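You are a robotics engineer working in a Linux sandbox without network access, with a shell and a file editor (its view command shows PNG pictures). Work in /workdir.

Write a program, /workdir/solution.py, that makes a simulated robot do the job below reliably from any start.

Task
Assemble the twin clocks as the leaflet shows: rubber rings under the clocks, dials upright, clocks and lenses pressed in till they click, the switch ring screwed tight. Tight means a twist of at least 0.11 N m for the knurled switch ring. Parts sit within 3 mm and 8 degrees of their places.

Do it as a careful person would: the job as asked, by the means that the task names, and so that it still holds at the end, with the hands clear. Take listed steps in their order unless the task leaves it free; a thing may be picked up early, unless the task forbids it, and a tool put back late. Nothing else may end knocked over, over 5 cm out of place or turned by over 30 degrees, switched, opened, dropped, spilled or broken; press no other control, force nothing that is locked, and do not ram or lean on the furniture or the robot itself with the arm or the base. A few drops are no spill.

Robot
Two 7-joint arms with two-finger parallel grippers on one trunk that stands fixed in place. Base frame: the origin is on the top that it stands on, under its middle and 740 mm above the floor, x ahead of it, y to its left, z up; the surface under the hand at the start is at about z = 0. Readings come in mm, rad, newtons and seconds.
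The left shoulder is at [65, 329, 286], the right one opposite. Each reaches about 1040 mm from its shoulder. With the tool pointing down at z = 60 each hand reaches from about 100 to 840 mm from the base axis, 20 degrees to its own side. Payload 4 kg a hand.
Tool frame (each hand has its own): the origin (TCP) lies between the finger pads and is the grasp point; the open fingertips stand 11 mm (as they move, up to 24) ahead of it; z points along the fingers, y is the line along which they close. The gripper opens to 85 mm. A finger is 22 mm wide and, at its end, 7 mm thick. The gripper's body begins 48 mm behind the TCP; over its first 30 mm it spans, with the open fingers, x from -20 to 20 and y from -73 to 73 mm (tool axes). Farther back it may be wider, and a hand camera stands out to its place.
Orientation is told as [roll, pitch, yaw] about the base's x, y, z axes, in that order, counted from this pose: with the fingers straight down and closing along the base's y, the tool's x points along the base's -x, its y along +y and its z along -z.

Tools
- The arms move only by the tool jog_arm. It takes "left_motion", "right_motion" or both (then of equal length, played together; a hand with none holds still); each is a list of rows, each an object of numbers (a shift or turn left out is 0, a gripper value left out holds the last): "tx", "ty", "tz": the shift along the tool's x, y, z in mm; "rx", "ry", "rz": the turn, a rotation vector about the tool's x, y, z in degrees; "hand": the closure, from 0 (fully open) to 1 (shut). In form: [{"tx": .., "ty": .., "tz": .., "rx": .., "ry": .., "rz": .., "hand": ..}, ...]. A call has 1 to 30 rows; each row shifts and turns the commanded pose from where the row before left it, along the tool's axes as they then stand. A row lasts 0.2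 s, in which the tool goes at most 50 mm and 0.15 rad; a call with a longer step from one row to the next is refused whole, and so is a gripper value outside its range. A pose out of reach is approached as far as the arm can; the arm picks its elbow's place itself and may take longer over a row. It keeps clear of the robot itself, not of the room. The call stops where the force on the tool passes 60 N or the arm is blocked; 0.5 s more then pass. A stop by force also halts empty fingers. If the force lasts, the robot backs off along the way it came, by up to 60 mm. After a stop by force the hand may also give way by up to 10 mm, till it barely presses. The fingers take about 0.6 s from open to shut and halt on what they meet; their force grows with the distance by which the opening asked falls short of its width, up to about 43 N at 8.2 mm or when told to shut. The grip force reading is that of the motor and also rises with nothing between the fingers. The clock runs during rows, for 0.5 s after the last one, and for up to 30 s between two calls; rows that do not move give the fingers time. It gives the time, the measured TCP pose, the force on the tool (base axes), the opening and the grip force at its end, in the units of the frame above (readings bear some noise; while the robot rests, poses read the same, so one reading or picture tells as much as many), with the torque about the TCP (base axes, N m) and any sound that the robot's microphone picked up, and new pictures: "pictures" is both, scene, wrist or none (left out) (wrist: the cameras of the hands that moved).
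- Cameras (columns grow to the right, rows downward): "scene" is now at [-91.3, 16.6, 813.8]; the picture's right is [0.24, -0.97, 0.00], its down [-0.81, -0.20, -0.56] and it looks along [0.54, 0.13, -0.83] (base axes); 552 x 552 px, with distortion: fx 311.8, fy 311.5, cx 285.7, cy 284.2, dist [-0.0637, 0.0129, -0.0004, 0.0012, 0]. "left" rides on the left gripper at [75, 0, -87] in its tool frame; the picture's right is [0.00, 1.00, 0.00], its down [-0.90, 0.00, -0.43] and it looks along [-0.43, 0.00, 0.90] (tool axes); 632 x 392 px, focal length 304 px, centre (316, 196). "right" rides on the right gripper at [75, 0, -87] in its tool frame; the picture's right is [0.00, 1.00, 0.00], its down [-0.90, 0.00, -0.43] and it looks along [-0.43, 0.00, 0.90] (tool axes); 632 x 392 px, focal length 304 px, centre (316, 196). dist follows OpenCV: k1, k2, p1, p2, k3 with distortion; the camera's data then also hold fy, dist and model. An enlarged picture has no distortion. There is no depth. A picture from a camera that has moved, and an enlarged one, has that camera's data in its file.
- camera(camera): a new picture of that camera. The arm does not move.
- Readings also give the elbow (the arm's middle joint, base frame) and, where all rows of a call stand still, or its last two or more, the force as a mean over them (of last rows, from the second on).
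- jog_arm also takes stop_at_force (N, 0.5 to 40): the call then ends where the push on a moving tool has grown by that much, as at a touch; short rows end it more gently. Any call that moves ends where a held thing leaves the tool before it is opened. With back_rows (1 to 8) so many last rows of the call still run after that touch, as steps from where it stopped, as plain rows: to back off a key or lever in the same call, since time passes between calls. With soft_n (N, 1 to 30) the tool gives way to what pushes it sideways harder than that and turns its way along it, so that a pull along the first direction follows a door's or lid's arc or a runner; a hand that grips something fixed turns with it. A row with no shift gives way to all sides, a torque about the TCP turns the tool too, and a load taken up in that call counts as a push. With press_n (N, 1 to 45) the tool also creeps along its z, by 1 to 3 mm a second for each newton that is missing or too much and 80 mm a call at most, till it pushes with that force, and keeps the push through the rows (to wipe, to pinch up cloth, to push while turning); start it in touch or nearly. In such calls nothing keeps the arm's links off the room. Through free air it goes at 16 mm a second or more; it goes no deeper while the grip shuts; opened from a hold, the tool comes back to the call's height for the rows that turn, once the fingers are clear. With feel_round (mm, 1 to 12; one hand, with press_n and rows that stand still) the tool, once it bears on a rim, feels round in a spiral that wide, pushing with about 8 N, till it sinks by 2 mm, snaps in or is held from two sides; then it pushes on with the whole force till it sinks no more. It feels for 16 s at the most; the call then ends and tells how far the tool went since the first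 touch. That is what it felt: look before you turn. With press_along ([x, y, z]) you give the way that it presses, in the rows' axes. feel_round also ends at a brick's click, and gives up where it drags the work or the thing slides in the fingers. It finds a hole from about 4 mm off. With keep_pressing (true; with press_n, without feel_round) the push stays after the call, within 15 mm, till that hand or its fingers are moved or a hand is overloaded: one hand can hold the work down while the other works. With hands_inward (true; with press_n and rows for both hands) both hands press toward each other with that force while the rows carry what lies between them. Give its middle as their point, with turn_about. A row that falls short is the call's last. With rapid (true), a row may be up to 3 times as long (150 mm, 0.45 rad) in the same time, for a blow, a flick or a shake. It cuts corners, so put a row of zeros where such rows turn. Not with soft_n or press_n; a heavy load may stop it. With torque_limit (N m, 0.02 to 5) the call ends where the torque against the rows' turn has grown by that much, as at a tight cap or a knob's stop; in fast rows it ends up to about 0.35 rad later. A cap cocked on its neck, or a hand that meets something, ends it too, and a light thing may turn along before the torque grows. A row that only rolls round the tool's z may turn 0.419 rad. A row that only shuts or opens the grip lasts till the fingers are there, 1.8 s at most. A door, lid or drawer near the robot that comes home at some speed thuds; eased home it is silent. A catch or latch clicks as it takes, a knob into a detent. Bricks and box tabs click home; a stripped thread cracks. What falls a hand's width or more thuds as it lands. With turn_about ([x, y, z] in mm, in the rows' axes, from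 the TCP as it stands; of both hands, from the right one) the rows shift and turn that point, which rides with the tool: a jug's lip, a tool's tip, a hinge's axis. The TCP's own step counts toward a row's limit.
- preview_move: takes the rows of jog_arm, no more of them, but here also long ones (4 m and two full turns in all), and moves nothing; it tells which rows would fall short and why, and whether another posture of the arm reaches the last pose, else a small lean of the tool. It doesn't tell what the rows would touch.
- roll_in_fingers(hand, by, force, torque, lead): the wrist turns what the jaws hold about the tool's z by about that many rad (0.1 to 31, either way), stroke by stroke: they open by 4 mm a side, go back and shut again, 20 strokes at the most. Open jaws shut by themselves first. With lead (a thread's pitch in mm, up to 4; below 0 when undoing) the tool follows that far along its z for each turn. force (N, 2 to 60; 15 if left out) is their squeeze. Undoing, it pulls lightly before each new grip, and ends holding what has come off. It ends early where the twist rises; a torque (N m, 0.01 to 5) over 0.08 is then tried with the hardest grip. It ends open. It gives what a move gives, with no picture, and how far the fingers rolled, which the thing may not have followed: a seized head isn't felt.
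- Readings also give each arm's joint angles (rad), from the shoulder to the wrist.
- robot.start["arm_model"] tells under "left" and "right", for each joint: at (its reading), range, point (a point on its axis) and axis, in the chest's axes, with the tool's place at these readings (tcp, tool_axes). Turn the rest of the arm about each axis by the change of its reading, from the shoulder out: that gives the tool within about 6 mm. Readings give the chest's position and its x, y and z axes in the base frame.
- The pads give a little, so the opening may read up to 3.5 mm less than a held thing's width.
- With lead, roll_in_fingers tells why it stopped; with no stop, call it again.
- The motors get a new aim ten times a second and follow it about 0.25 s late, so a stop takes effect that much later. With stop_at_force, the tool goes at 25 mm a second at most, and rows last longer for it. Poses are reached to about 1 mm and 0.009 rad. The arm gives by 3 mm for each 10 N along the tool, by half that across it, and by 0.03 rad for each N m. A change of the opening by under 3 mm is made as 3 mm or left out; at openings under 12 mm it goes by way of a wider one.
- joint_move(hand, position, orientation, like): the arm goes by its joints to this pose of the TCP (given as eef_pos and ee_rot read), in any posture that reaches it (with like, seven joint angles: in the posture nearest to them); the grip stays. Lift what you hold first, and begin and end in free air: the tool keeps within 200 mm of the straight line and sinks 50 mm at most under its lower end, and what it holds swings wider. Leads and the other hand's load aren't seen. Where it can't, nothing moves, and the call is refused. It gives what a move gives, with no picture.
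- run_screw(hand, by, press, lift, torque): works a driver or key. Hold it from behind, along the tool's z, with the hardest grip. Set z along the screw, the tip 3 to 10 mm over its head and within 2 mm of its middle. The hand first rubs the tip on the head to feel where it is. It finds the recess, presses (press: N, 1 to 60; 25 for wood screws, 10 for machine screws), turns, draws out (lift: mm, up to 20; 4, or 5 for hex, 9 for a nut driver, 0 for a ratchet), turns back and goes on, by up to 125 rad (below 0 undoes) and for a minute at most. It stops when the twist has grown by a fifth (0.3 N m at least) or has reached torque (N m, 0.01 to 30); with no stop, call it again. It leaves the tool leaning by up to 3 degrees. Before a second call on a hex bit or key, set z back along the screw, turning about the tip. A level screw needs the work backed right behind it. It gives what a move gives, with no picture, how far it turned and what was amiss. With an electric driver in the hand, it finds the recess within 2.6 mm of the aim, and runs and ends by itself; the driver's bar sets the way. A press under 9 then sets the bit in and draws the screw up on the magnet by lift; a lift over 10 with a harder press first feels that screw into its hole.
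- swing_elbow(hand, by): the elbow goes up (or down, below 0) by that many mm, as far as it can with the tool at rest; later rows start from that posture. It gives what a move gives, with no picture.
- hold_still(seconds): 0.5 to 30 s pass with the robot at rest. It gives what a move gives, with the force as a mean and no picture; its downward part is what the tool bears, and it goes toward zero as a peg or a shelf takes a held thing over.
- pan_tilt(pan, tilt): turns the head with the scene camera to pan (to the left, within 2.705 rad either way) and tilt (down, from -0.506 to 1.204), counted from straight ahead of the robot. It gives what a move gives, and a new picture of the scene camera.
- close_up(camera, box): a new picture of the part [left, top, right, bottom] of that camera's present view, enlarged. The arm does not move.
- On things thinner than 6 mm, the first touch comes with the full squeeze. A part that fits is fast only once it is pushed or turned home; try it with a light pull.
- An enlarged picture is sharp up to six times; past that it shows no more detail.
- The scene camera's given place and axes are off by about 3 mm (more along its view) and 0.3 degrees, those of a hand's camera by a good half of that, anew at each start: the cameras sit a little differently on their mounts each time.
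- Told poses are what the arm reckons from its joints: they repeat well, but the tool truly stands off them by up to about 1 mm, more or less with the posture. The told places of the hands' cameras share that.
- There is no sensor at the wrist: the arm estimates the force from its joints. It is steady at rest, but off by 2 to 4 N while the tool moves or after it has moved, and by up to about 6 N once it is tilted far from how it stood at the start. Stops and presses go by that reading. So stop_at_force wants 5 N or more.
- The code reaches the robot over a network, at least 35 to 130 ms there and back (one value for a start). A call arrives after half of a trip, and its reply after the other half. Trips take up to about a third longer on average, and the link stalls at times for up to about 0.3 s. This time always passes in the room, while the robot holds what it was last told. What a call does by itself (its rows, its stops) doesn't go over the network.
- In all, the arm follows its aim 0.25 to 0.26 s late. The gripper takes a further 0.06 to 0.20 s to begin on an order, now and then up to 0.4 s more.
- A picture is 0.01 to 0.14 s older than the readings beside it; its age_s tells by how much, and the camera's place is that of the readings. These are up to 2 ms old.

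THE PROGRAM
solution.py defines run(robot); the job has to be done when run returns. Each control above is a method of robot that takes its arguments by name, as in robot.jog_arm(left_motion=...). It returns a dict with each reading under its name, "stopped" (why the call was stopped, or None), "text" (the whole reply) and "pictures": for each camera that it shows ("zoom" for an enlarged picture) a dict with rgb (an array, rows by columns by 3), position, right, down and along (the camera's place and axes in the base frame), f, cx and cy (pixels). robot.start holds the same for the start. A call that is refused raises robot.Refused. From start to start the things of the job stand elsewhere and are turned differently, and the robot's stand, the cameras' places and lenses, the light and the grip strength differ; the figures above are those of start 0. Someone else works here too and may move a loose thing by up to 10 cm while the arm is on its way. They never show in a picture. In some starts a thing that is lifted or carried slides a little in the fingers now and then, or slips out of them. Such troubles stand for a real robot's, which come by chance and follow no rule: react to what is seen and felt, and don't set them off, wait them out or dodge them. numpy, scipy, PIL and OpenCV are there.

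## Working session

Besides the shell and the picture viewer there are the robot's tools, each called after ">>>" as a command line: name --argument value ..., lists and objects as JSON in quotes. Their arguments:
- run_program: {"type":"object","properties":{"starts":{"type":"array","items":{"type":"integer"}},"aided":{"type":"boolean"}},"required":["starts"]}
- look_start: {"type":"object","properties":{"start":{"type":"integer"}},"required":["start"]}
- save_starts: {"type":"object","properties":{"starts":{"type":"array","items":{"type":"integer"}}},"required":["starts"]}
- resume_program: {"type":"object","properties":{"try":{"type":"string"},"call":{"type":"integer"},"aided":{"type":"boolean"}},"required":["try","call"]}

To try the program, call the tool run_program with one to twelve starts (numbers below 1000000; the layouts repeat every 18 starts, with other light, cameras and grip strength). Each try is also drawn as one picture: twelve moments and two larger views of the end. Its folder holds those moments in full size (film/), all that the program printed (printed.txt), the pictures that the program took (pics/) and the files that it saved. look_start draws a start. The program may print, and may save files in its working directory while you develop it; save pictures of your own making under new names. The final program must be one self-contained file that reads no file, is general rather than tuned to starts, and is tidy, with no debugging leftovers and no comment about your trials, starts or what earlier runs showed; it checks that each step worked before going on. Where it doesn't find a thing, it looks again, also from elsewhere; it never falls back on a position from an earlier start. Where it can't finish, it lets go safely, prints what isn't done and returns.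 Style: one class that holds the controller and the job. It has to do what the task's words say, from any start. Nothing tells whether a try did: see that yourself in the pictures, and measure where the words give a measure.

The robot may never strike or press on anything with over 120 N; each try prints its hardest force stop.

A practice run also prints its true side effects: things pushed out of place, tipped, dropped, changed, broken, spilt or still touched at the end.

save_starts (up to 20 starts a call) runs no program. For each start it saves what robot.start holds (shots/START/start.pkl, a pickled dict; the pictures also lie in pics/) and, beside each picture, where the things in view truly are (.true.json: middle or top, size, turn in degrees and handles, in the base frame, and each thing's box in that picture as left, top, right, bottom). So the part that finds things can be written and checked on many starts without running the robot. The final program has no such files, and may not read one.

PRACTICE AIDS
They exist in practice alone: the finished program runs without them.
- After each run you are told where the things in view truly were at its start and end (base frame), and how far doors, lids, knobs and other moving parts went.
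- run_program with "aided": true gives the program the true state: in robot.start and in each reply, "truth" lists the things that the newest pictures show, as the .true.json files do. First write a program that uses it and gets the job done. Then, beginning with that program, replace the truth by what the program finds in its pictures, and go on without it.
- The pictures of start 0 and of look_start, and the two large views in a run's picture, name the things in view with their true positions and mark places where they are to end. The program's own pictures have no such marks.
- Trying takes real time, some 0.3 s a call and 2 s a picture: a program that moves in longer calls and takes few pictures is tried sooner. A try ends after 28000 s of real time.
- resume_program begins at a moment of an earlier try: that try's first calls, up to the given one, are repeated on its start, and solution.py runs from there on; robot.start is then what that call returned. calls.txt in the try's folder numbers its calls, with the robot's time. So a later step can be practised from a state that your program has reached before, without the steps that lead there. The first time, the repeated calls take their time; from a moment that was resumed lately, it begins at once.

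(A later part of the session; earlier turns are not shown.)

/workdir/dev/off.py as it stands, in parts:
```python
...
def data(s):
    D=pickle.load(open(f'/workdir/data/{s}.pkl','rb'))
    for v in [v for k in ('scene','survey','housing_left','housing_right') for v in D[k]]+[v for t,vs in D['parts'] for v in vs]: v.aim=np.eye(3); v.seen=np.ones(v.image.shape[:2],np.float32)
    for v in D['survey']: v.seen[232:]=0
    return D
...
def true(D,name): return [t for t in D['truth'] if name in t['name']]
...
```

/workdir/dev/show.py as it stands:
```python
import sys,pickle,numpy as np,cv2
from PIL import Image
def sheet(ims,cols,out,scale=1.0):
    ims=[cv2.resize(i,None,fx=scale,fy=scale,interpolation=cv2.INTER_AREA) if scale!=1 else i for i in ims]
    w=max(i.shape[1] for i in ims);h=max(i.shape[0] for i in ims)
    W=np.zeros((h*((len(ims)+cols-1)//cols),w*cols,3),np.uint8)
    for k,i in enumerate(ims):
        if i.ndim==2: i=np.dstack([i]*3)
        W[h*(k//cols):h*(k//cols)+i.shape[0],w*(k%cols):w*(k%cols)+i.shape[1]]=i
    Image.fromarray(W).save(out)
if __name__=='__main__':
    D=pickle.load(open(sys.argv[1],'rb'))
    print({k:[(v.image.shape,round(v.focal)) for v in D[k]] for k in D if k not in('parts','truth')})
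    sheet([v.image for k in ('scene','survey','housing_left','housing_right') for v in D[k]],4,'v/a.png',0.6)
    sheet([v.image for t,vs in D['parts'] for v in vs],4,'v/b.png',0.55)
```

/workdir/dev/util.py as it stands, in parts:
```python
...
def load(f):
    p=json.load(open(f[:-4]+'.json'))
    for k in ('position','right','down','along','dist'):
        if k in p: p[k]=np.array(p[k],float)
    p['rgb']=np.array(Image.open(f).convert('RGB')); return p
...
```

```bash
cd /workdir && cat src/70_job.py src/90_debug.py; cat dev/sum.sh
```

```text
    # --------------------------------------------------------------- fitting

    def seat_centre(self, seat, foot=None):
        height = (seat.foot if foot is None else foot) + SHAPES[seat.part].height / 2
        return self.placed(self.housing, [*seat.at, height])

    def needle_aim(self):
        return heading(self.housing[2] + NEEDLE_AT_REST)

    def fitting_rotation(self, near):
        """The tool's orientation, close to a given one, that holds the part upright and a dial the right way up."""
        grip = self.grip
        rotation = swing(near @ grip.axis, UP) @ near
        if grip.needle is not None:
            needle = rotation @ grip.needle
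            rotation = turn(UP, np.arctan2(*self.needle_aim()[1::-1]) - np.arctan2(*needle[1::-1])) @ rotation
        return rotation

    def tool_over(self, seat, foot, rotation):
        return self.seat_centre(seat, foot) - rotation @ self.grip.centre

    def foot_height(self):
        position, rotation = self.pose(self.grip.hand)
        return (position + rotation @ self.grip.centre)[2] - SHAPES[self.grip.name].height / 2

    def carry_to(self, seat):
        """Carries the held part to where the hand's camera looks down on its seat; tells whether that is in reach."""
        hand = self.grip.hand
        level = max(top[0, 2] for top in self.fixtures()) + HEADWAY + 12
        turns = (0, 30, -30, 60, -60, 90, -90, 135, -135, 180) if self.grip.needle is None else (0,)
        rotations = [self.fitting_rotation(turn(UP, angle * DEG) @ self.pose(hand)[1]) for angle in turns]
        rotations.sort(key=lambda rotation: self.wrist_strain(hand, rotation) > 0.3)
        for insist, batch in ((False, rotations), (True, rotations[:1])):
            for rotation in batch:
                above, home = (self.tool_over(seat, foot, rotation) for foot in (level, seat.foot))
                if self.travel(hand, above - 50 * rotation[:, 0], rotation, [(above, rotation), (home, rotation)], insist):
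                    return True
        return False

    def sight_seat(self, seat):
        """Measures the housing past the held part."""
        hand = self.grip.hand
        position, rotation = self.pose(hand)
        view = self.close_up(hand, self.seat_centre(seat, seat.mouth), 70)
        view = self.masked(view, [self.load_points(self.grip) @ rotation.T + position])
        model = housing_model(self.fitted)
        place, quality = self.fit_flat([view], model, self.housing, (4, 3, 2.5, 2, 1.5, 1, 1), 0.4, slack=(3, 3, 0.02))
        log("sight seat", (place - self.housing) * [1, 1, 57.3], quality)
        save("seat", view, self, (model, place))
        if quality < 0.5:
            raise Setback("the housing is not where it was")
        self.housing = place

    def press(self, hand, force, **options):
        """Presses straight down; tells whether a click was heard."""
        down = (self.pose(hand)[1].T @ -UP).tolist()
        reply = self.jog(hand, [{}] * 10, press_n=force, press_along=down, **options)
        log("press", force, options, self.pose(hand)[0], np.array(self.state[hand + "_ee_rot"]) / DEG, self.state[hand + "_contact_force"], brief(reply))
        return "snap" in reply["text"]

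    def enter(self, seat):
        """Lowers the held part into the mouth of its seat, feeling for it if it does not slip in."""
        hand, kind = self.grip.hand, KIND[seat.part]
        position, rotation = self.pose(hand)
        rotation = self.fitting_rotation(rotation)
        level = self.foot_height()
        above, near = ((self.tool_over(seat, foot, rotation), rotation) for foot in (level, seat.mouth + 8))
        self.glide(hand, self.line(self.pose(hand), above, 20) + self.line(above, near, 15))
        inside = max(seat.foot + 3, seat.mouth - 20) if kind == "clock" else seat.mouth - 5
        self.check_grip()
        self.begun.add(seat.label)
        self.feel_towards(hand, self.tool_over(seat, inside, rotation), rotation, 3)
        log("enter foot", self.foot_height(), inside, np.array(self.state[hand + "_ee_rot"]) / DEG, self.state[hand + "_contact_force"], brief(self.state))
        clicked = "snap" in self.state["text"]
        if self.foot_height() > inside + 2.2:
            clicked |= self.press(hand, 10, feel_round=4)
            log("felt foot", self.foot_height())
        if self.foot_height() > seat.mouth - 2:
            self.withdraw(hand)
            raise Setback(f"the {seat.label} does not go in")
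        return clicked

    def lower_onto(self, seat, hand, height, start):
        """Brings the empty, upright tool down over a seat."""
        rotation = swing(self.pose(hand)[1][:, 2], -UP) @ self.pose(hand)[1]
        position = np.r_[self.seat_centre(seat)[:2], height]
        if not self.travel(hand, position + start * UP, rotation, [(position, rotation)]):
            raise Setback(f"the {seat.label} is out of reach")
        self.feel_towards(hand, position, rotation)

    def push_home(self, seat, hand):
        """Presses on the top of a lens or on the bezel of a clock with the fingertips."""
        width = 44 if KIND[seat.part] == "clock" else 0
        self.open_to(hand, width)
        self.lower_onto(seat, hand, seat.foot + SHAPES[seat.part].height + tip_reach(width) + 2, 30)
        clicked = self.press(hand, 34)
        self.withdraw(hand)
        return clicked

    def tighten(self, seat, hand):
        """Screws the switch ring down; tells whether the twist rose to the torque."""
        tight = False
        for _ in range(4):
            if not tight:
                self.state = self.robot.roll_in_fingers(hand=hand, by=10, force=30, lead=THREAD_PITCH,
                                                        torque=TIGHTENING_TORQUE)
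                log("roll", self.pose(hand)[0], brief(self.state))
                tight = "rose to the torque" in self.state["text"]
        self.open_to(hand, 44)
        self.withdraw(hand)
        return tight

    def fasten(self, seat):
        hand, kind = self.grip.hand, KIND[seat.part]
        fast = self.enter(seat)
        fast = fast or self.press(hand, HOLDS[kind].force)
        log("pressed foot", self.foot_height(), seat.foot)
        if kind == "switch ring":
            self.grip = None
            fast = self.tighten(seat, hand)
        else:
            self.let_go(10)
            fast = fast or kind == "rubber ring" or self.push_home(seat, hand)
        if fast:
            self.fastened.add(seat.label)

    def dial_error(self, needle):
        return abs(wrap(np.arctan2(*needle[1::-1]) - self.housing[2] - NEEDLE_AT_REST))

    def inspect(self, seat, hands):
        """Looks at a seat from two sides; tells whether its part is on it as it should be."""
        centre, kind = self.seat_centre(seat), KIND[seat.part]
        views = self.two_views(centre, SHAPES[seat.part].size + 14, hands)
        if not views:
            raise Setback(f"the {seat.label} can not be looked at")
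        part = self.refine(seat.part, views, centre, UP, (2, 2, 2, 0.06, 0.06))
        for view in views: save("inspect", view, self, part)
        miss, tilt = part.centre - centre, angle_between(part.axis, UP)
        log("sits?", seat.label, miss, tilt / DEG, part.scores.ravel())
        if kind == "clock":
            needle, clarity, _ = self.read_dial(views, part)
            log("dial error", self.dial_error(needle) / DEG, clarity)
            if clarity > 0.1 and self.dial_error(needle) > 7 * DEG:
                return False
        depth, lean = (2.5, 4 * DEG) if SHAPES[seat.part].bore else (4.5, 8 * DEG)
        return self.plausible(part) and np.linalg.norm(miss[:2]) < 3.5 and abs(miss[2]) < depth and tilt < lean

    def finish_in_place(self, seat, part):
        """Fastens a part that is on its seat already; tells whether that was what it needed."""
        hand, kind = part.views[0].camera, KIND[seat.part]
        miss = part.centre - self.seat_centre(seat)
        if np.linalg.norm(miss[:2]) > 3.5 or miss[2] > 5 or not self.upright(part):
            return False
        if kind == "rubber ring":
            return self.inspect(seat, [hand])
        if kind == "clock" and self.dial_error(part.needle) > 5 * DEG:
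            return False
        if seat.label in self.fastened:
            return True
        if kind == "switch ring":
            self.open_to(hand, 44)
            self.lower_onto(seat, hand, part.centre[2] - 3 + tip_reach(31), 30)
            return self.tighten(seat, hand)
        return self.push_home(seat, hand)

    def advance(self, seat):
        """One round towards filling a seat: fetch the part, then fit it or set it down for a better grasp."""
        self.survey()
        if not self.grip:
            part = self.find(seat)
            if self.finish_in_place(seat, part):
                self.fitted.append(seat)
                return
            self.begun.discard(seat.label)
            self.fastened.discard(seat.label)
            self.lost_at = None
            self.pick(part, seat)
        hand = self.grip.hand
        if self.grip.for_fitting and self.grip.name == seat.part and self.carry_to(seat):
            self.sight_seat(seat)
            self.look_in_hand()
            if self.grip.for_fitting:
                self.fasten(seat)
                if seat.label not in self.fastened or not self.inspect(seat, [hand, *HANDS]):
                    raise Setback(f"the {seat.label} is not home")
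                self.fitted.append(seat)
                return
        else:
            self.look_in_hand()
        self.set_down()

    def recover(self):
        """After a setback: notes a part that is lost, and lifts both hands clear."""
        grip = self.grip
        if grip:
            self.state = self.robot.hold_still(seconds=1.5)
            log("recover width", self.width(grip.hand), self.pose(grip.hand)[0], brief(self.state))
            if abs(self.width(grip.hand) - grip.width) > 3.2:
                position, rotation = self.pose(grip.hand)
                below = position + rotation @ grip.centre
                self.lost_at = np.r_[below[:2], self.height_at(below) + SHAPES[grip.name].height / 2]
                self.open_to(grip.hand, grip.width + 15)
                self.grip = None
        for hand in HANDS:
            self.withdraw(hand)

    def attempt(self, step, *arguments):
        try:
            step(*arguments)
            return True
        except (Setback, self.robot.Refused) as setback:
            log(f"Setback: {setback}")
        try:
            self.recover()
        except (Setback, self.robot.Refused) as setback:
            log(f"Setback: {setback}")
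        return False

    def assemble(self):
        if any(self.attempt(self.learn_bench, pan) for pan in (0.15, 0.15, 0.4, -0.1)):
            for seat in SEATS:
                for _ in range(ROUNDS):
                    beneath = [other for other in SEATS[:SEATS.index(seat)] if other.at == seat.at]
                    if seat not in self.fitted and all(other in self.fitted for other in beneath):
                        log("-----", seat.label, self.state["clock"])
                        self.attempt(self.advance, seat)
        for hand in HANDS:
            self.attempt(self.park, hand)
        missing = [seat.label for seat in SEATS if seat not in self.fitted]
        print("Not done: " + ", ".join(missing) if missing else "The twin clocks are assembled.")


def run(robot):
    ClockAssembler(robot).assemble()


ROUNDS = 7
np.set_printoptions(precision=2, suppress=True, linewidth=200)
COUNT = [0]
LOG = open('log.txt', 'w')
def log(*a):
    print(*[round(float(x), 2) if isinstance(x, (float, np.floating)) else x for x in a], file=LOG, flush=True)
def brief(reply):
    return [l[:230] for l in reply["text"].splitlines() if any(k in l for k in ("heard", "stopped", "first touch", "rolled"))]
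def save(tag, view, A, what):
    import pickle
    COUNT[0] += 1
    pickle.dump((view, what), open("%03d_%s.pkl" % (COUNT[0], tag), "wb"))
NAMES = {'green lamp lens': 'green lens', 'orange lamp lens': 'orange lens', 'blue lamp lens': 'blue lens', 'rubber mounting ring': 'rubber ring',
         'knurled switch ring': 'switch ring', 'black speedometer': 'black clock', 'white rev counter': 'white clock'}
def _enlarged(self, camera, box):
    reply = self.robot.close_up(camera=camera, box=[int(round(edge)) for edge in box])
    self.truth = reply.get("truth") or []
    return self.view(camera, reply["pictures"]["zoom"])
ClockAssembler.enlarged = _enlarged
def truly(A, name, centre, rotation):
    for t in A.truth:
        if NAMES.get(t["name"]) == name and np.linalg.norm(t["centre"] - centre) < 40:
            log("   TRUE", (t["centre"] - centre) @ rotation, "tilt", t["tilt"], "yaw", t["yaw"])
_shortfall = ClockAssembler.shortfall
def _logged(self, hand, path):
    text = _shortfall(self, hand, path)
    if text:
        log("   objection", hand, path[-1][0].round(), path[-1][1][:, 2], path[-1][1][:, 0], " ".join(text.split())[:260])
    return text
ClockAssembler.shortfall = _logged
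_routes = ClockAssembler.routes
def _r(self, hand, goal):
    n = 0
    for path in _routes(self, hand, goal):
        n += 1
        yield path
    if not n:
        log("   no route", hand, goal[0], goal[1][:, 2], goal[1][:, 0], "from", self.pose(hand)[0])
ClockAssembler.routes = _r
for d in /workdir/runs/$1*/; do echo "== $(basename $d)"; grep -E "^(-----|Setback|set down|recover)" $d/log.txt | cut -c1-${2:-120} | awk '/^-----/{printf "%s[%s %s] ", (n?"":""), $2, $NF; next}{print "\n   " $0}'; echo; tail -1 $d/printed.txt; done
```

```bash
cd /workdir && ls runs; sh dev/sum.sh 019; grep -n -A12 "^----- black clock" runs/019_start0/log.txt | cut -c1-420 | head -40
```

```text
002_start0
003_start0
004_start0
005_start0
006_start16
007_start16
008_start16
009_start12
010_start12
010_start6
011_start1
011_start6
012_start12
012_start6
013_start12
013_start6
014_start6
015_start0
015_start1
015_start10
015_start11
015_start12
015_start13
015_start15
015_start17
015_start2
015_start7
015_start8
015_start9
016_start12
016_start2
017_start3
018_start12
018_start3
019_start0
019_start2
019_start6
019_start7
== 019_start0
[green 39.7] [orange 74.5] [blue 111.0] 
   Setback: the blue lens is no longer where it was
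[blue 149.7] 
   Setback: the blue lens is no longer where it was
[blue 187.0] 
   Setback: the blue lens lies where no hand can grasp it
[blue 221.8] 
   Setback: the blue lens lies where no hand can grasp it
[blue 257.2] 
   Setback: the blue lens lies where no hand can grasp it
[blue 294.5] 
   Setback: the blue lens lies where no hand can grasp it
[blue 329.6] 
   Setback: the blue lens lies where no hand can grasp it
[switch 365.8] [rubber 507.5] [rubber 560.3] [black 591.2] 
   Setback: there is no place in reach to set the black clock down

   recover width 56.0 [290.  -93.1 230.1] []
[black 639.3] [white 668.3] 
Not done: blue lens
== 019_start2
[green 43.4] 
   Setback: the fingers met something on their way to the green lens
[green 75.2] 
   Setback: the fingers met something on their way to the green lens
[green 117.1] 
   set down at [320.82 241.35  18.  ] tool z [-0.01 -0.01 -1.  ] axis [-0.87 -0.5   0.  ]
[green 164.8] 
   set down at [ 351.3  -103.61   18.  ] tool z [-0.  0. -1.] axis [-0.87  0.5   0.  ]
[green 213.0] 
   set down at [ 336.4  -178.63   18.  ] tool z [-0.  0. -1.] axis [-0.5   0.87 -0.  ]
[green 249.7] 
   set down at [ 351.3  -103.61   18.  ] tool z [-0.35  0.6  -0.72] axis [-0. -0.  1.]
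[green 301.2] [orange 341.7] 
   set down at [ 351.3  -103.61   18.  ] tool z [-0.  0. -1.] axis [-0.87  0.5   0.  ]
[orange 391.5] 
   set down at [ 351.38 -163.61   18.  ] tool z [ 0.01 -0.01 -1.  ] axis [-0.5   0.87 -0.  ]
[orange 429.4] 
   set down at [ 351.3  -103.61   18.  ] tool z [-0.35  0.62 -0.7 ] axis [ 0. -0.  1.]
[orange 478.4] [blue 520.4] [switch 560.2] [rubber 702.5] [rubber 740.7] [black 778.5] 
   Setback: the housing is not where it was

   recover width 55.5 [415.2  80.6 184.1] []
[black 808.3] 
   Setback: the housing is not where it was

   recover width 55.5 [416.4  79.1 188.3] []
[black 822.4] [white 847.8] 
The twin clocks are assembled.
== 019_start6
[green 41.0] [orange 76.8] [blue 115.3] 
   Setback: the fingers met something on their way to the blue lens
[blue 144.0] 
   set down at [295.97 198.32  18.  ] tool z [-0.36  0.36 -0.86] axis [0. 0. 1.]
[blue 192.8] [switch 232.8] [rubber 373.3] [rubber 409.7] [black 443.6] 
   Setback: the left arm was stopped on its way: stopped in row 4 (left hand): the held thing left the tool; the commanded 

   recover width 0.0 [233.3  -0.3 172.6] []
[black 471.8] 
   Setback: the right arm was stopped on its way: stopped in row 7 (right hand): the arm was blocked (forearm on something 
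[black 491.2] 
   Setback: the right arm was stopped on its way: stopped in row 18 (right hand): the arm was blocked (forearm on something
[black 508.9] 
   Setback: the right arm was stopped on its way: stopped in row 11 (right hand): the arm was blocked (forearm on something
[black 524.2] 
   Setback: the right arm was stopped on its way: stopped in row 9 (right hand): the arm was blocked (forearm on something 
[black 543.7] 
   Setback: the right arm was stopped on its way: stopped in row 14 (right hand): the arm was blocked (forearm on something
[black 560.2] 
   Setback: the right arm was stopped on its way: stopped in row 12 (right hand): the arm was blocked (forearm on something
[white 576.0] 
   Setback: the right arm was stopped on its way: stopped in row 15 (right hand): the arm was blocked (forearm on something
[white 592.9] 
   Setback: the right arm was stopped on its way: stopped in row 12 (right hand): the arm was blocked (forearm on something
[white 608.2] 
   Setback: the right arm was stopped on its way: stopped in row 14 (right hand): the arm was blocked (forearm on something
[white 623.5] 
   Setback: the right arm was stopped on its way: stopped in row 13 (right hand): the arm was blocked (forearm on something
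[white 637.8] 
   Setback: the right arm was stopped on its way: stopped in row 14 (right hand): the arm was blocked (forearm on something
[white 652.8] 
   Setback: the right arm was stopped on its way: stopped in row 13 (right hand): the arm was blocked (forearm on something
[white 667.5] 
   Setback: the right arm was stopped on its way: stopped in row 14 (right hand): the arm was blocked (forearm on something

Not done: black clock, white clock
== 019_start7
[green 38.8] [orange 68.9] [blue 113.9] [switch 159.3] [rubber 302.3] [rubber 333.6] [black 365.9] 
   Setback: there is no place in reach to set the black clock down

   recover width 55.1 [ 290.3 -109.3  230. ] []
[black 413.8] [white 446.4] 
   set down at [380.61 -99.75  18.  ] tool z [-0.43  0.75 -0.5 ] axis [ 0. -0.  1.]
[white 497.8] 
   set down at [290.57 -84.99  18.  ] tool z [-0.  0. -1.] axis [-0.  0.  1.]
[white 533.0] 
The twin clocks are assembled.
207:----- black clock 591.2
208-survey [ 1.37 -0.06 -0.  ] 0.72
209-examine black clock [ 350.6  -100.33   53.  ] -> [345.31 -93.29  42.  ] [-0.  0.  1.] [0.79 0.55 0.76 0.54]
210-dial 83.93 0.79 black clock
211-grasps True 30 ['r0.4', 'r0.4', 'r0.4', 'r0.4']
212-grasp right [ 0.    0.   31.59] [ 0.  0. -1.] tool z [ 0. -0. -1.] x [ 0.5   0.87 -0.  ] 73 0.36
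213-confirm [-0.09 -0.14 -0.  ] [0.72 0.52]
214-closed 56.0 42.7 [0.0, 0.4, 1.3]
215-width 56.0
216-   objection right [368. 200. 127.] [-0. -0. -1.] [-0.35  0.94  0.  ] right hand would fall short: row 4, 5, 6, 7, 8, 9, 10, 11, 12, 13, 14 (row 4: joint 1 at its end (1 is at the shoulder); short by 28.0 mm and 0.087 rad; another posture of the arm reaches the last pose)
217-   objection right [368. 200. 127.] [-0. -0. -1.] [-0.35  0.94  0.  ] right hand would fall short: row 7, 8, 9, 10, 11, 12, 13, 14, 15, 16, 17, 18, 19, 20, 21, 22, 23, 24, 25, 26, 27, 28, 29, 30 (row 7: joint 1 at its end (1 is at the shoulder); short by 3.0 mm and 0.052 rad; another posture of the arm reaches the last pose)
218-   objection right [368. 200. 127.] [-0. -0. -1.] [-0.35  0.94  0.  ] right hand would fall short: row 4, 5, 6, 7, 8, 9, 10, 11, 12, 13, 14, 15, 16, 17, 18 (row 4: joint 1 at its end (1 is at the shoulder); short by 20.0 mm and 0.07 rad; another posture of the arm reaches the last pose)
219-   objection right [368. 200. 127.] [-0. -0. -1.] [-0.35  0.94  0.  ] right hand would fall short: row 7, 8, 9, 10, 11, 12, 13, 14, 15, 16, 17, 18, 19, 20, 21, 22, 23, 24, 25, 26, 27, 28, 29, 30 (row 7: joint 1 at its end (1 is at the shoulder); short by 12.0 mm and 0.209 rad; another posture of the arm reaches the last pose)
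--
355:----- black clock 639.3
356-survey [ 1.51 -0.15 -0.  ] 0.71
357-   objection right [368. 201. 127.] [-0. -0. -1.] [-0.36  0.93 -0.  ] right hand would fall short: row 17, 18, 19, 20, 21, 22, 23, 24, 25, 26, 27 (row 17: joint 1 at its end (1 is at the shoulder); short by 16.0 mm and 0.0 rad; another posture of the arm reaches the last pose)
358-   objection right [368. 201. 127.] [-0. -0. -1.] [-0.36  0.93 -0.  ] right hand would fall short: row 18, 19, 20, 21, 22, 23, 24, 25, 26, 27, 28, 29, 30 (row 18: joint 1, 7 at its end (1 is at the shoulder); short by 16.0 mm and 0.14 rad; another posture of the arm reaches the last pose)
359-   objection right [368. 201. 127.] [-0. -0. -1.] [-0.36  0.93 -0.  ] right hand would fall short: row 20, 21, 22, 23, 24, 25, 26, 27, 28, 29, 30 (row 20: joint 1 at its end (1 is at the shoulder); short by 12.0 mm and 0.017 rad; another posture of the arm reaches the last pose)
360-   objection right [368. 201. 127.] [-0. -0. -1.] [-0.36  0.93 -0.  ] right hand would fall short: row 18, 19, 20, 21, 22, 23, 24, 25, 26, 27, 28, 29, 30 (row 18: joint 1, 7 at its end (1 is at the shoulder); short by 11.0 mm and 0.105 rad; another posture of the arm reaches the last pose)
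361-   objection right [368. 201. 127.] [-0. -0. -1.] [-0.36  0.93 -0.  ] right hand would fall short: row 17, 18, 19, 20, 21, 22, 23, 24, 25, 26, 27 (row 17: joint 1 at its end (1 is at the shoulder); short by 16.0 mm and 0.0 rad; another posture of the arm reaches the last pose)
362-   objection right [368. 201. 127.] [-0. -0. -1.] [-0.36  0.93 -0.  ] right hand would fall short: row 18, 19, 20, 21, 22, 23, 24, 25, 26, 27, 28, 29, 30 (row 18: joint 1, 7 at its end (1 is at the shoulder); short by 16.0 mm and 0.14 rad; another posture of the arm reaches the last pose)
363-   objection right [368. 201. 127.] [-0. -0. -1.] [-0.36  0.93 -0.  ] right hand would fall short: row 20, 21, 22, 23, 24, 25, 26, 27, 28, 29, 30 (row 20: joint 1 at its end (1 is at the shoulder); short by 12.0 mm and 0.017 rad; another posture of the arm reaches the last pose)
364-   objection right [368. 201. 127.] [-0. -0. -1.] [-0.36  0.93 -0.  ] right hand would fall short: row 18, 19, 20, 21, 22, 23, 24, 25, 26, 27, 28, 29, 30 (row 18: joint 1, 7 at its end (1 is at the shoulder); short by 11.0 mm and 0.105 rad; another posture of the arm reaches the last pose)
365-sight seat [ 1.18  0.1  -0.26] 0.79
366-width 56.0
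367-in hand [-0.22 -0.17 -0.26] [0.26 0.42 0.  ] [0.6  0.54]
```

```bash
cd /workdir && cat runs/019_start*/log.txt | grep objection | sed -E 's/.*\(row [0-9]+: ([^;]*);.*; (.*)\)/\1 | \2/' | sed -E 's/\(1 is at the shoulder\)//' | sort | uniq -c | sort -rn | head -20; python - <<'E'
import pickle,numpy as np
np.set_printoptions(precision=3,suppress=True,linewidth=200)
S=pickle.load(open('shots/0/start.pkl','rb'))
for h in ('left','right'):
    m=S['arm_model'][h]
    for k in m: print(h,k,np.array(m[k]).round(3).tolist())
E
sed -n 1,400p runs/019_start0/calls.txt | grep -n -i "joint_move" | head; head -5 runs/019_start0/calls.txt | cut -c1-300
```

```text
    216 joint 1 at its end  | another posture of the arm reaches the last pose
    118 joint 1, 7 at its end  | another posture of the arm reaches the last pose
     13 the arm would meet the other arm | another posture of the arm reaches the last pose
     11 the arm would meet the robot's body | another posture of the arm reaches the last pose
      8 joint 7 at its end  | another posture of the arm reaches the last pose
      7 joint 3, 7 at its end  | another posture of the arm reaches the last pose
      2 the arm would meet the other arm | it does with the tool turned by [-0.087, 0.244, 0.0] rad about the base axes
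      2 joint 6, 7 at its end  | another posture of the arm reaches the last pose
      2    objection right [267. -29.  43.] [ 0.  0. -1.] [-0.4   0.92  0.  ] right hand would fall short: row 4, 5, 6, 7, 8, 9, 10, 11, 12, 13, 14, 15, 16, 17, 18, 19, 20, 21, 22, 23, 24, 25, 26, 27, 28, 29, 30 (row 4: joint 1 at its end ; short by 2.0 mm and 0.052 rad; another posture of the arm reaches the last 
      1 the arm would meet the robot's body | it does with the tool turned by [0.244, 0.0, -0.07] rad about the base axes
      1 the arm would meet the robot's body | it does with the tool turned by [0.244, -0.07, -0.07] rad about the base axes
      1 the arm would meet the robot's body | it does with the tool turned by [-0.122, 0.209, 0.07] rad about the base axes
      1 the arm would meet the robot's body | it does with the tool turned by [-0.07, 0.244, 0.07] rad about the base axes
      1 the arm would meet the other arm | it does with the tool turned by [0.244, 0.087, 0.0] rad about the base axes
      1 joint 7 at its end  | it does with the tool turned by [-0.175, 0.175, 0.07] rad about the base axes
      1    objection right [320. -65.  98.] [ 0.75 -0.43 -0.5 ] [-0.44  0.25 -0.86] right hand would fall short: row 4, 5, 6, 7, 8, 9, 10, 11, 12, 13, 14, 15, 16, 17, 18, 19, 20, 21, 22, 23, 24, 25, 26, 27, 28, 29, 30 (row 4: joint 1 at its end ; short by 21.0 mm and 0.262 rad; another posture of the arm reaches the last
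      1    objection right [320. -65.  98.] [ 0.75 -0.43 -0.5 ] [-0.44  0.25 -0.86] right hand would fall short: row 2, 4, 5, 6, 7, 8, 9, 10, 11, 12, 13, 14, 15, 16, 17, 18, 19, 20, 21, 22, 23, 24, 25, 26, 27, 28, 29, 30 (row 2: joint 1 at its end ; short by 8.0 mm and 0.07 rad; another posture of the arm reaches the las
      1    objection right [317. -50.  98.] [ 0.61 -0.61 -0.5 ] [-0.36  0.36 -0.86] right hand would fall short: row 2, 3, 4, 5, 6, 7, 8, 9, 10, 11, 12, 13, 14, 15, 16, 17, 18, 19, 20, 21, 22, 23, 24, 25, 26, 27, 28, 29, 30 (row 2: joint 1 at its end ; short by 19.0 mm and 0.209 rad; another posture of the arm reaches th
      1    objection right [317. -50.  98.] [ 0.61 -0.61 -0.5 ] [-0.36  0.36 -0.86] right hand would fall short: row 2, 3, 4, 5, 6, 7, 8, 9, 10, 11, 12, 13, 14, 15, 16, 17, 18, 19, 20, 21, 22, 23, 24, 25, 26, 27, 28, 29, 30 (row 2: joint 1 at its end ; short by 16.0 mm and 0.14 rad; another posture of the arm reaches the
      1    objection right [316. -69.  98.] [ 0.43 -0.75 -0.5 ] [-0.25  0.44 -0.86] right hand would fall short: row 3, 4, 5, 6, 7, 8, 9, 10, 11, 12, 13, 14, 15, 16, 17, 18, 19, 20, 21, 22, 23, 24, 25, 26, 27, 28, 29, 30 (row 3: joint 1 at its end ; short by 24.0 mm and 0.279 rad; another posture of the arm reaches the l
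left at [1.85, -0.797, 1.072, 1.744, 0.7, 1.792, 2.382]
left range [[-3.054, 3.054], [-2.199, 2.199], [-3.054, 3.054], [0.035, 2.531], [-3.054, 3.054], [-2.042, 2.042], [-3.054, 3.054]]
left point [[60.0, 330.0, -128.3], [65.2, 328.5, 0.0], [112.8, 471.5, 147.0], [150.3, 613.2, 298.0], [293.6, 470.0, 347.3], [368.3, 398.5, 370.3], [368.0, 398.7, 202.8]]
left axis [[0.0, 0.0, -1.0], [0.961, -0.276, 0.0], [0.197, 0.688, 0.699], [0.629, 0.458, -0.628], [0.707, -0.673, 0.217], [0.69, 0.724, 0.001], [-0.001, 0.002, -1.0]]
333:333 393.4 s joint_move
1 0.1 s preview_move
2 2.6 s jog_arm
3 2.7 s preview_move
4 5.8 s jog_arm
5 7.0 s pan_tiltTraceback (most recent call last):
  File "<stdin>", line 6, in <module>
numpy._core._exceptions._UFuncOutputCastingError: Cannot cast ufunc 'multiply' output from dtype('float64') to dtype('bool') with casting rule 'same_kind'
```

```bash
cd /workdir && cat dev/off.py; cat dev/t2.py | head -60; ls dev; grep -n "blocked" runs/019_start6/log.txt | cut -c1-400 | head -3; grep -n -B8 "blocked" runs/019_start6/log.txt | grep -v objection | cut -c1-250 | head -40
```

```text
import sys,pickle,glob,time,numpy as np,cv2
sys.path.insert(0,'/workdir/dev')
from show import sheet
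np.set_printoptions(precision=2,suppress=True,linewidth=220)
exec(''.join(open(f).read() for f in sorted(glob.glob('/workdir/src/[0-8]*.py'))),globals())
HOUSING=housing_model()
class Fake: start={}
STARTS=(0,1,2,6,7,8,9,10,11,12,13,15,17)
def data(s):
    D=pickle.load(open(f'/workdir/data/{s}.pkl','rb'))
    for v in [v for k in ('scene','survey','housing_left','housing_right') for v in D[k]]+[v for t,vs in D['parts'] for v in vs]: v.aim=np.eye(3); v.seen=np.ones(v.image.shape[:2],np.float32)
    for v in D['survey']: v.seen[232:]=0
    return D
def dots(im,U,c=(255,0,0),r=1.0):
    im=np.ascontiguousarray(np.clip(im,0,255).astype(np.uint8))
    for u in U:
        if np.abs(u).max()<5000: cv2.circle(im,(int(round(u[0]*16)),int(round(u[1]*16))),int(r*16),c,-1,cv2.LINE_AA,4)
    return im
def true(D,name): return [t for t in D['truth'] if name in t['name']]
NAME={'green lamp lens':'green lens','orange lamp lens':'orange lens','blue lamp lens':'blue lens','rubber mounting ring':'rubber ring','knurled switch ring':'switch ring','black speedometer':'black clock','white rev counter':'white clock'}
def calibrated(s):
    A=ClockAssembler(Fake); D=data(s); T=true(D,'housing')[0]; H=np.r_[T['centre'][:2],(T['yaw']+90)*DEG]
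    for hand in HANDS:
        vs=D['housing_'+hand]; A.balance(vs[0])
        g,q=A.fit_flat(vs,HOUSING,H,(4,3,2,1.5,1,1),0.4,mount_slack=(2,2,2,.003,.003,.003))
    A.housing=g; A.balance(D['scene'][1])
    for v in D['survey']+[v for t,vs in D['parts'] for v in vs]: A.remount(v,A.mount[v.camera])
    return A,D
def overlay(A,v,fit,size=200):
    sh=SHAPES[fit.name]; w=A.redrawn(v,fit.centre,sh.size*1.4,sh.size*2.8/size); fr=swing(UP,fit.axis)
    P,_=A.outline(sh,(w.position-fit.centre)@fr)
    return dots(w.image,A.project(w,P@fr.T+fit.centre),r=.7)
def benched(s):
    A,D=calibrated(s); full=D['scene'][0]; zs=D['scene'][1:]
    h,_=A.spot_flat(zs,HOUSING,A.housing,30,A.housing[2]+np.arange(-6,7,3)*DEG,1.5)
    A.mount['scene'][:3]+=np.r_[A.housing[:2]-h[:2],0]@zs[0].told[1]
    for v in zs: A.remount(v,A.mount['scene'])
    h,q=A.fit_flat(zs,HOUSING,A.housing,(7,6,4,3,2,1.5),0.8,slack=(1e-3,1e-3,1e-5),mount_slack=(3,3,4,.005,.005,.005))
    A.remount(full,A.mount['scene'])
    A.board,sc=A.spot_flat([full],BOARD,[300,60],200,np.arange(-30,31,3)*DEG,4)
    A.board,qb=A.fit_flat(zs,BOARD,A.board,(10,7,5,3,2),1.0)
    A.leaflet,sl=A.spot_flat([full],LEAFLET,A.placed(A.board,[190,0,0]),200,A.board[2]+np.arange(-24,25,3)*DEG,4)
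    A.leaflet,ql=A.fit_flat([full]+zs,LEAFLET,A.leaflet,(10,7,5,3),1.5)
    A.draw_maps(); A.q=(q,qb,ql)
    return A,D
from off import *
rng=np.random.default_rng(1); E=[]
for s in STARTS:
    A,D=calibrated(s)
    for t,vs in D['parts']:
        n=NAME[t['name']]
        if 'clock' in n and t['tilt']==0:
            e=[]
            for k in range(3):
                f=Record(centre=np.array(t['centre'])+rng.normal(0,1,3)*(k>0),axis=UP)
                for V in (vs[:2],vs[:1],vs[1:2]):
                    nd,cl,who=A.read_dial(V,f); e.append(wrap(np.arctan2(nd[1],nd[0])-(t['yaw']+225)*DEG)/DEG)
                    if who!=n or cl<0.2: print('who',s,n,len(V),who,cl)
            E.append(e)
E=np.array(E); print(E.mean(0),E.std(0),np.abs(E).max(0),sep='\n')
A=ClockAssembler(Fake)
for f in sorted(glob.glob('runs/018*/*inhand.pkl')):
    v,w=pickle.load(open(f,'rb'))
    if 'clock' in w.name: nd,cl,who=A.read_dial([v],w); print(f,np.arctan2(nd[1],nd[0])/DEG-225,cl,who)
base.py
collect.py
e1.py
e2.py
e3.py
e4.py
e5.py
e6.py
e7.py
m1.py
m2.py
m3.py
mont.py
off.py
ov.py
show.py
sum.sh
t.py
t2.py
util.py
v004.pkl
169:Setback: the right arm was stopped on its way: stopped in row 7 (right hand): the arm was blocked (forearm on something outside); the commanded pose is now the measured one
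176:Setback: the right arm was stopped on its way: stopped in row 18 (right hand): the arm was blocked (forearm on something outside); the commanded pose is now the measured one
183:Setback: the right arm was stopped on its way: stopped in row 11 (right hand): the arm was blocked (forearm on something outside); the commanded pose is now the measured one
161-needle in hand 6.64 1.15
162-Setback: the left arm was stopped on its way: stopped in row 4 (left hand): the held thing left the tool; the commanded pose is now the measured one
163-recover width 0.0 [233.3  -0.3 172.6] []
164------ black clock 471.8
165-survey [ 0.54 -0.81 -0.01] 0.75
166-examine black clock [ 422.14 -160.22   35.  ] -> [ 423.34 -162.24   27.17] [0.99 0.06 0.13] [0.41 0.44 0.52 0.07 0.57 0.35]
167-grasps True 0 []
168-grasps False 30 ['r0.8', 'r0.9', 'r0.9', 'r0.9']
169:Setback: the right arm was stopped on its way: stopped in row 7 (right hand): the arm was blocked (forearm on something outside); the commanded pose is now the measured one
170------ black clock 491.2
171-   no route right [ 310. -520.  290.] [ 0.  0. -1.] [-0.34  0.94  0.  ] from [ 487.5 -187.   118.9]
172-survey [ 0.57 -0.86 -0.01] 0.75
173-examine black clock [ 422.09 -160.23   35.  ] -> [ 423.53 -162.24   26.79] [0.99 0.07 0.12] [0.58 0.3  0.52 0.42 0.44 0.39]
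174-grasps True 0 []
175-grasps False 30 ['r0.9', 'r0.9', 'r1.0', 'r1.0']
176:Setback: the right arm was stopped on its way: stopped in row 18 (right hand): the arm was blocked (forearm on something outside); the commanded pose is now the measured one
177------ black clock 508.9
178-   no route right [ 310. -520.  290.] [ 0.  0. -1.] [-0.34  0.94  0.  ] from [ 488.  -192.5  132.9]
179-survey [ 0.57 -0.85 -0.01] 0.73
180-examine black clock [ 420.57 -160.46   35.  ] -> [ 423.13 -162.15   26.95] [0.99 0.06 0.12] [0.59 0.45 0.59 0.22 0.38 0.4 ]
181-grasps True 0 []
182-grasps False 30 ['r0.8', 'r0.9', 'r0.9', 'r0.9']
183:Setback: the right arm was stopped on its way: stopped in row 11 (right hand): the arm was blocked (forearm on something outside); the commanded pose is now the measured one
184------ black clock 524.2
185-   no route right [ 310. -520.  290.] [ 0.  0. -1.] [-0.34  0.94  0.  ] from [ 470.4 -179.1  117.4]
186-survey [ 0.5  -0.86 -0.01] 0.75
187-examine black clock [ 520.02 -190.78   35.  ] -> [ 497.28 -175.63   22.04] [-0.89 -0.04  0.46] [ 0.1  -0.12  0.26 -0.07]
188-examine black clock [ 420.66 -160.46   35.  ] -> [ 423.24 -162.08   26.92] [0.99 0.06 0.12] [0.6  0.23 0.61 0.44 0.38 0.43]
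189-grasps True 0 []
190-grasps False 30 ['r0.8', 'r0.9', 'r0.9', 'r0.9']
191:Setback: the right arm was stopped on its way: stopped in row 9 (right hand): the arm was blocked (forearm on something outside); the commanded pose is now the measured one
192------ black clock 543.7
193-   no route right [ 310. -520.  290.] [ 0.  0. -1.] [-0.34  0.94  0.  ] from [ 477.6 -178.1  121.3]
194-survey [ 0.56 -0.83 -0.01] 0.74
195-examine black clock [ 420.56 -160.46   35.  ] -> [ 423.5  -162.06   26.61] [0.99 0.06 0.12] [0.62 0.21 0.54 0.42 0.49 0.39]
196-grasps True 0 []
197-grasps False 30 ['r0.8', 'r0.9', 'r0.9', 'r1.0']
198:Setback: the right arm was stopped on its way: stopped in row 14 (right hand): the arm was blocked (forearm on something outside); the commanded pose is now the measured one
199------ black clock 560.2
200-   no route right [ 310. -520.  290.] [ 0.  0. -1.] [-0.34  0.94  0.  ] from [ 468.1 -192.1  120.1]
```

```bash
cd /workdir
cat > dev/t3.py <<'E'
from off import *
D=data(12)
ims=[]
for t,vs in D['parts']:
    if 'lens' in t['name']:
        print(t['name'],t['centre'],t['tilt'],t['yaw'],len(vs))
        ims+= [cv2.resize(v.image,(400,248)) for v in vs[:2]]
import os
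a=np.vstack([np.hstack(ims[i:i+2]) for i in range(0,len(ims)-1,2)])
b=cv2.resize(D['scene'][0].image,(744,744))
a=cv2.resize(a,(800,744))
cv2.imwrite('v/a.png',np.hstack([b,a])[...,::-1])
E
cd dev && python t3.py 2>&1 | tail; cd .. ; ls v | head; python - <<'E'
import json,glob
for s in range(18):
    T={}
    for f in glob.glob(f'/workdir/shots/{s}/pics/*.true.json'):
        d=json.load(open(f))
        for t in (d if isinstance(d,list) else d.get('things',d)):
            T[t['name']]=t
    print(s,'; '.join(f"{n.split()[0][:3]}{n.split()[-1][:2]} {[round(x) for x in t['centre']]} t{round(t.get('tilt',0))}" for n,t in T.items() if 'centre' in t and (t.get('tilt',0)>3) and 'leaflet' not in n))
E
```

```text
green lamp lens [253.0, 232.0, 30.0] 0 -126.0 2
orange lamp lens [41.0, 271.0, 9.0] 90 -124.0 2
blue lamp lens [131.0, 284.0, 12.0] 0 42.0 2
a.png
b.png
scenes0.png
scenes1.png
scenes2.png
0 blule [149, 379, 12] t180
1 
2 grele [195, 220, 9] t90; orale [193, 191, 9] t90
3 
4 
5 
6 whico [424, -163, 27] t83
7 whico [464, -44, 30] t66
8 rubri [370, 245, 21] t35
9 whico [409, 10, 31] t61
10 
11 rubri [438, 362, 20] t32; blule [149, 353, 9] t94
12 orale [41, 271, 9] t90
13 rubri [441, 259, 19] t29
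14 
15 orale [149, 230, 12] t157; whico [463, -102, 26] t83
16 
17 rubri [425, 293, 21] t35
```

```bash
cd /workdir && python dev/t3.py >/dev/null 2>&1; ls -la v/a.png
```

```text
-rw-r--r-- 1 agent agent 1391509 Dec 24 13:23 v/a.png
```

View /workdir/v/a.png

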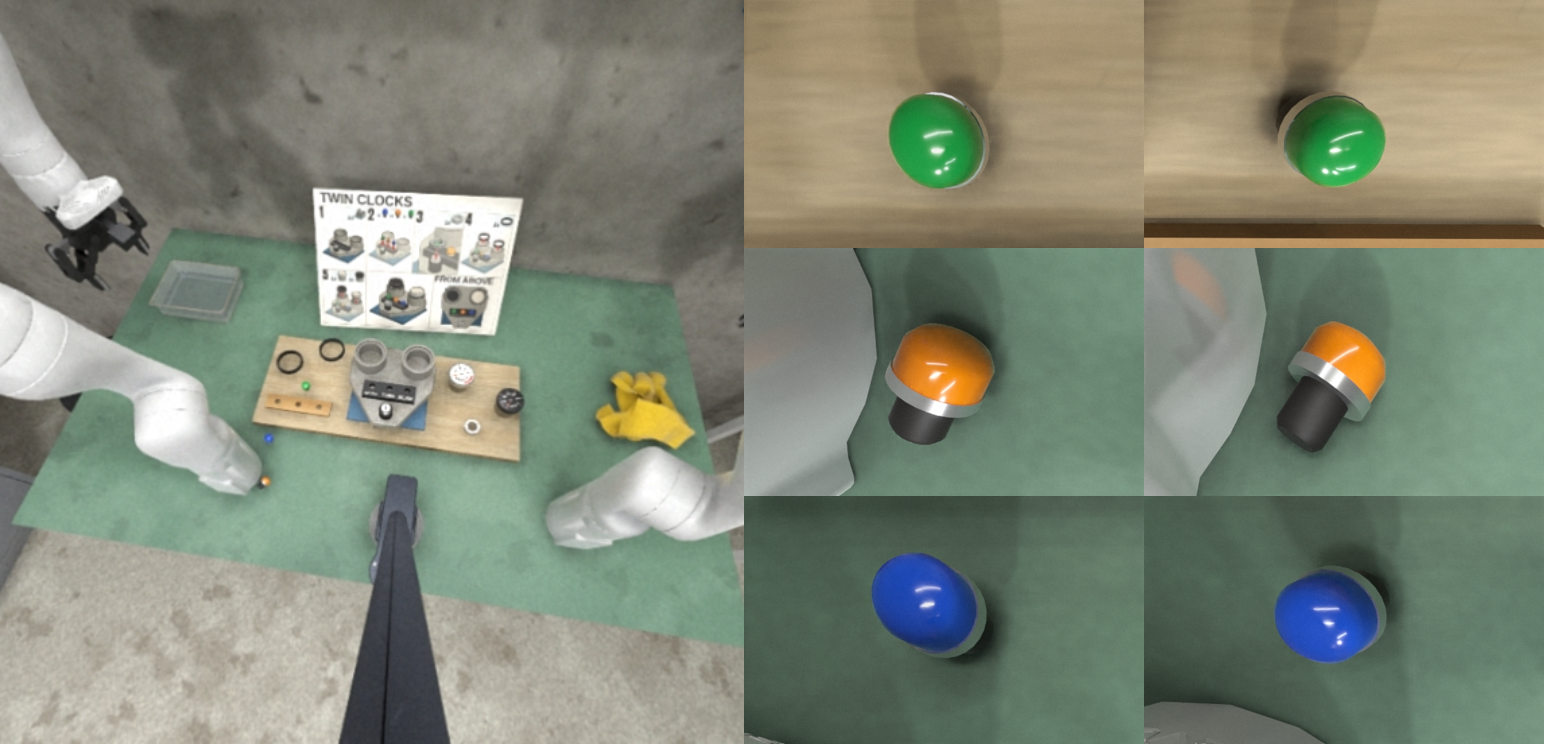

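>>> save_starts --starts '[18,20,24,30,33,48,51,29]'

```text
shots/18: start.pkl, pics/000_scene.true.json, pics/000_right.true.json, pics/000_left.true.json
shots/20: start.pkl, pics/000_scene.true.json, pics/000_right.true.json, pics/000_left.true.json
shots/24: start.pkl, pics/000_scene.true.json, pics/000_right.true.json, pics/000_left.true.json
shots/30: start.pkl, pics/000_scene.true.json, pics/000_right.true.json, pics/000_left.true.json
shots/33: start.pkl, pics/000_scene.true.json, pics/000_right.true.json, pics/000_left.true.json
shots/48: start.pkl, pics/000_scene.true.json, pics/000_right.true.json, pics/000_left.true.json
shots/51: start.pkl, pics/000_scene.true.json, pics/000_right.true.json, pics/000_left.true.json
shots/29: start.pkl, pics/000_scene.true.json, pics/000_right.true.json, pics/000_left.true.json
```

```bash
cd /workdir && python - <<'E'
import json,glob
for s in (0,18,2,20,6,24,12,30,48,15,33,51,11,29):
    T={}
    for f in glob.glob(f'/workdir/shots/{s}/pics/*.true.json'):
        d=json.load(open(f))
        for t in (d if isinstance(d,list) else d.get('things',d)):
            T[t['name']]=t
    print(s,'; '.join(f"{n.split()[0][:3]}{n.split()[-1][:2]} {[round(x) for x in t['centre']]} t{round(t.get('tilt',0))} y{round(t.get('yaw',0))}" for n,t in sorted(T.items()) if 'centre' in t and ('lens' in n or 'white' in n)))
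E
```

```text
0 blule [149, 379, 12] t180 y-105; grele [261, 340, 30] t0 y-90; orale [326, 361, 30] t0 y124; whico [366, 5, 42] t0 y-115
18 grele [261, 340, 30] t0 y-90; orale [326, 361, 30] t0 y124; whico [366, 5, 42] t0 y-115
2 blule [261, 285, 30] t0 y-90; grele [195, 220, 9] t90 y99; orale [193, 191, 9] t90 y-89; whico [415, -94, 42] t0 y116
20 blule [261, 285, 30] t0 y-90; grele [195, 220, 9] t90 y99; orale [193, 191, 9] t90 y-89; whico [415, -94, 42] t0 y116
6 blule [131, 287, 12] t0 y-123; grele [223, 245, 30] t0 y-92; orale [222, 200, 30] t0 y-92; whico [424, -163, 27] t83 y92
24 blule [131, 287, 12] t0 y-123; grele [223, 245, 30] t0 y-92; orale [222, 200, 30] t0 y-92; whico [424, -163, 27] t83 y92
12 blule [131, 284, 12] t0 y42; grele [253, 232, 30] t0 y-126; orale [41, 271, 9] t90 y-124; whico [316, -95, 42] t0 y-115
30 blule [131, 284, 12] t0 y42; grele [253, 232, 30] t0 y-125; orale [41, 271, 9] t90 y-124; whico [316, -95, 42] t0 y-115
48 blule [131, 284, 12] t0 y42; grele [253, 232, 30] t0 y-125; orale [41, 271, 9] t90 y-124; whico [316, -95, 42] t0 y-115
15 blule [261, 285, 30] t0 y-90; grele [301, 219, 30] t0 y8; orale [149, 230, 12] t157 y-140; whico [463, -102, 26] t83 y-105
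33 blule [261, 285, 30] t0 y-90; grele [301, 219, 30] t0 y8; orale [149, 230, 12] t157 y-140; whico [463, -102, 26] t83 y-105
51 blule [261, 285, 30] t0 y-90; grele [301, 219, 30] t0 y8; orale [149, 230, 12] t157 y-140; whico [463, -103, 26] t83 y-105
11 blule [149, 353, 9] t94 y99; grele [291, 356, 30] t0 y75; orale [298, 299, 30] t0 y-62; whico [366, 5, 42] t0 y-115
29 blule [149, 353, 9] t94 y99; grele [291, 356, 30] t0 y75; orale [298, 299, 30] t0 y-62; whico [366, 5, 42] t0 y-115
```

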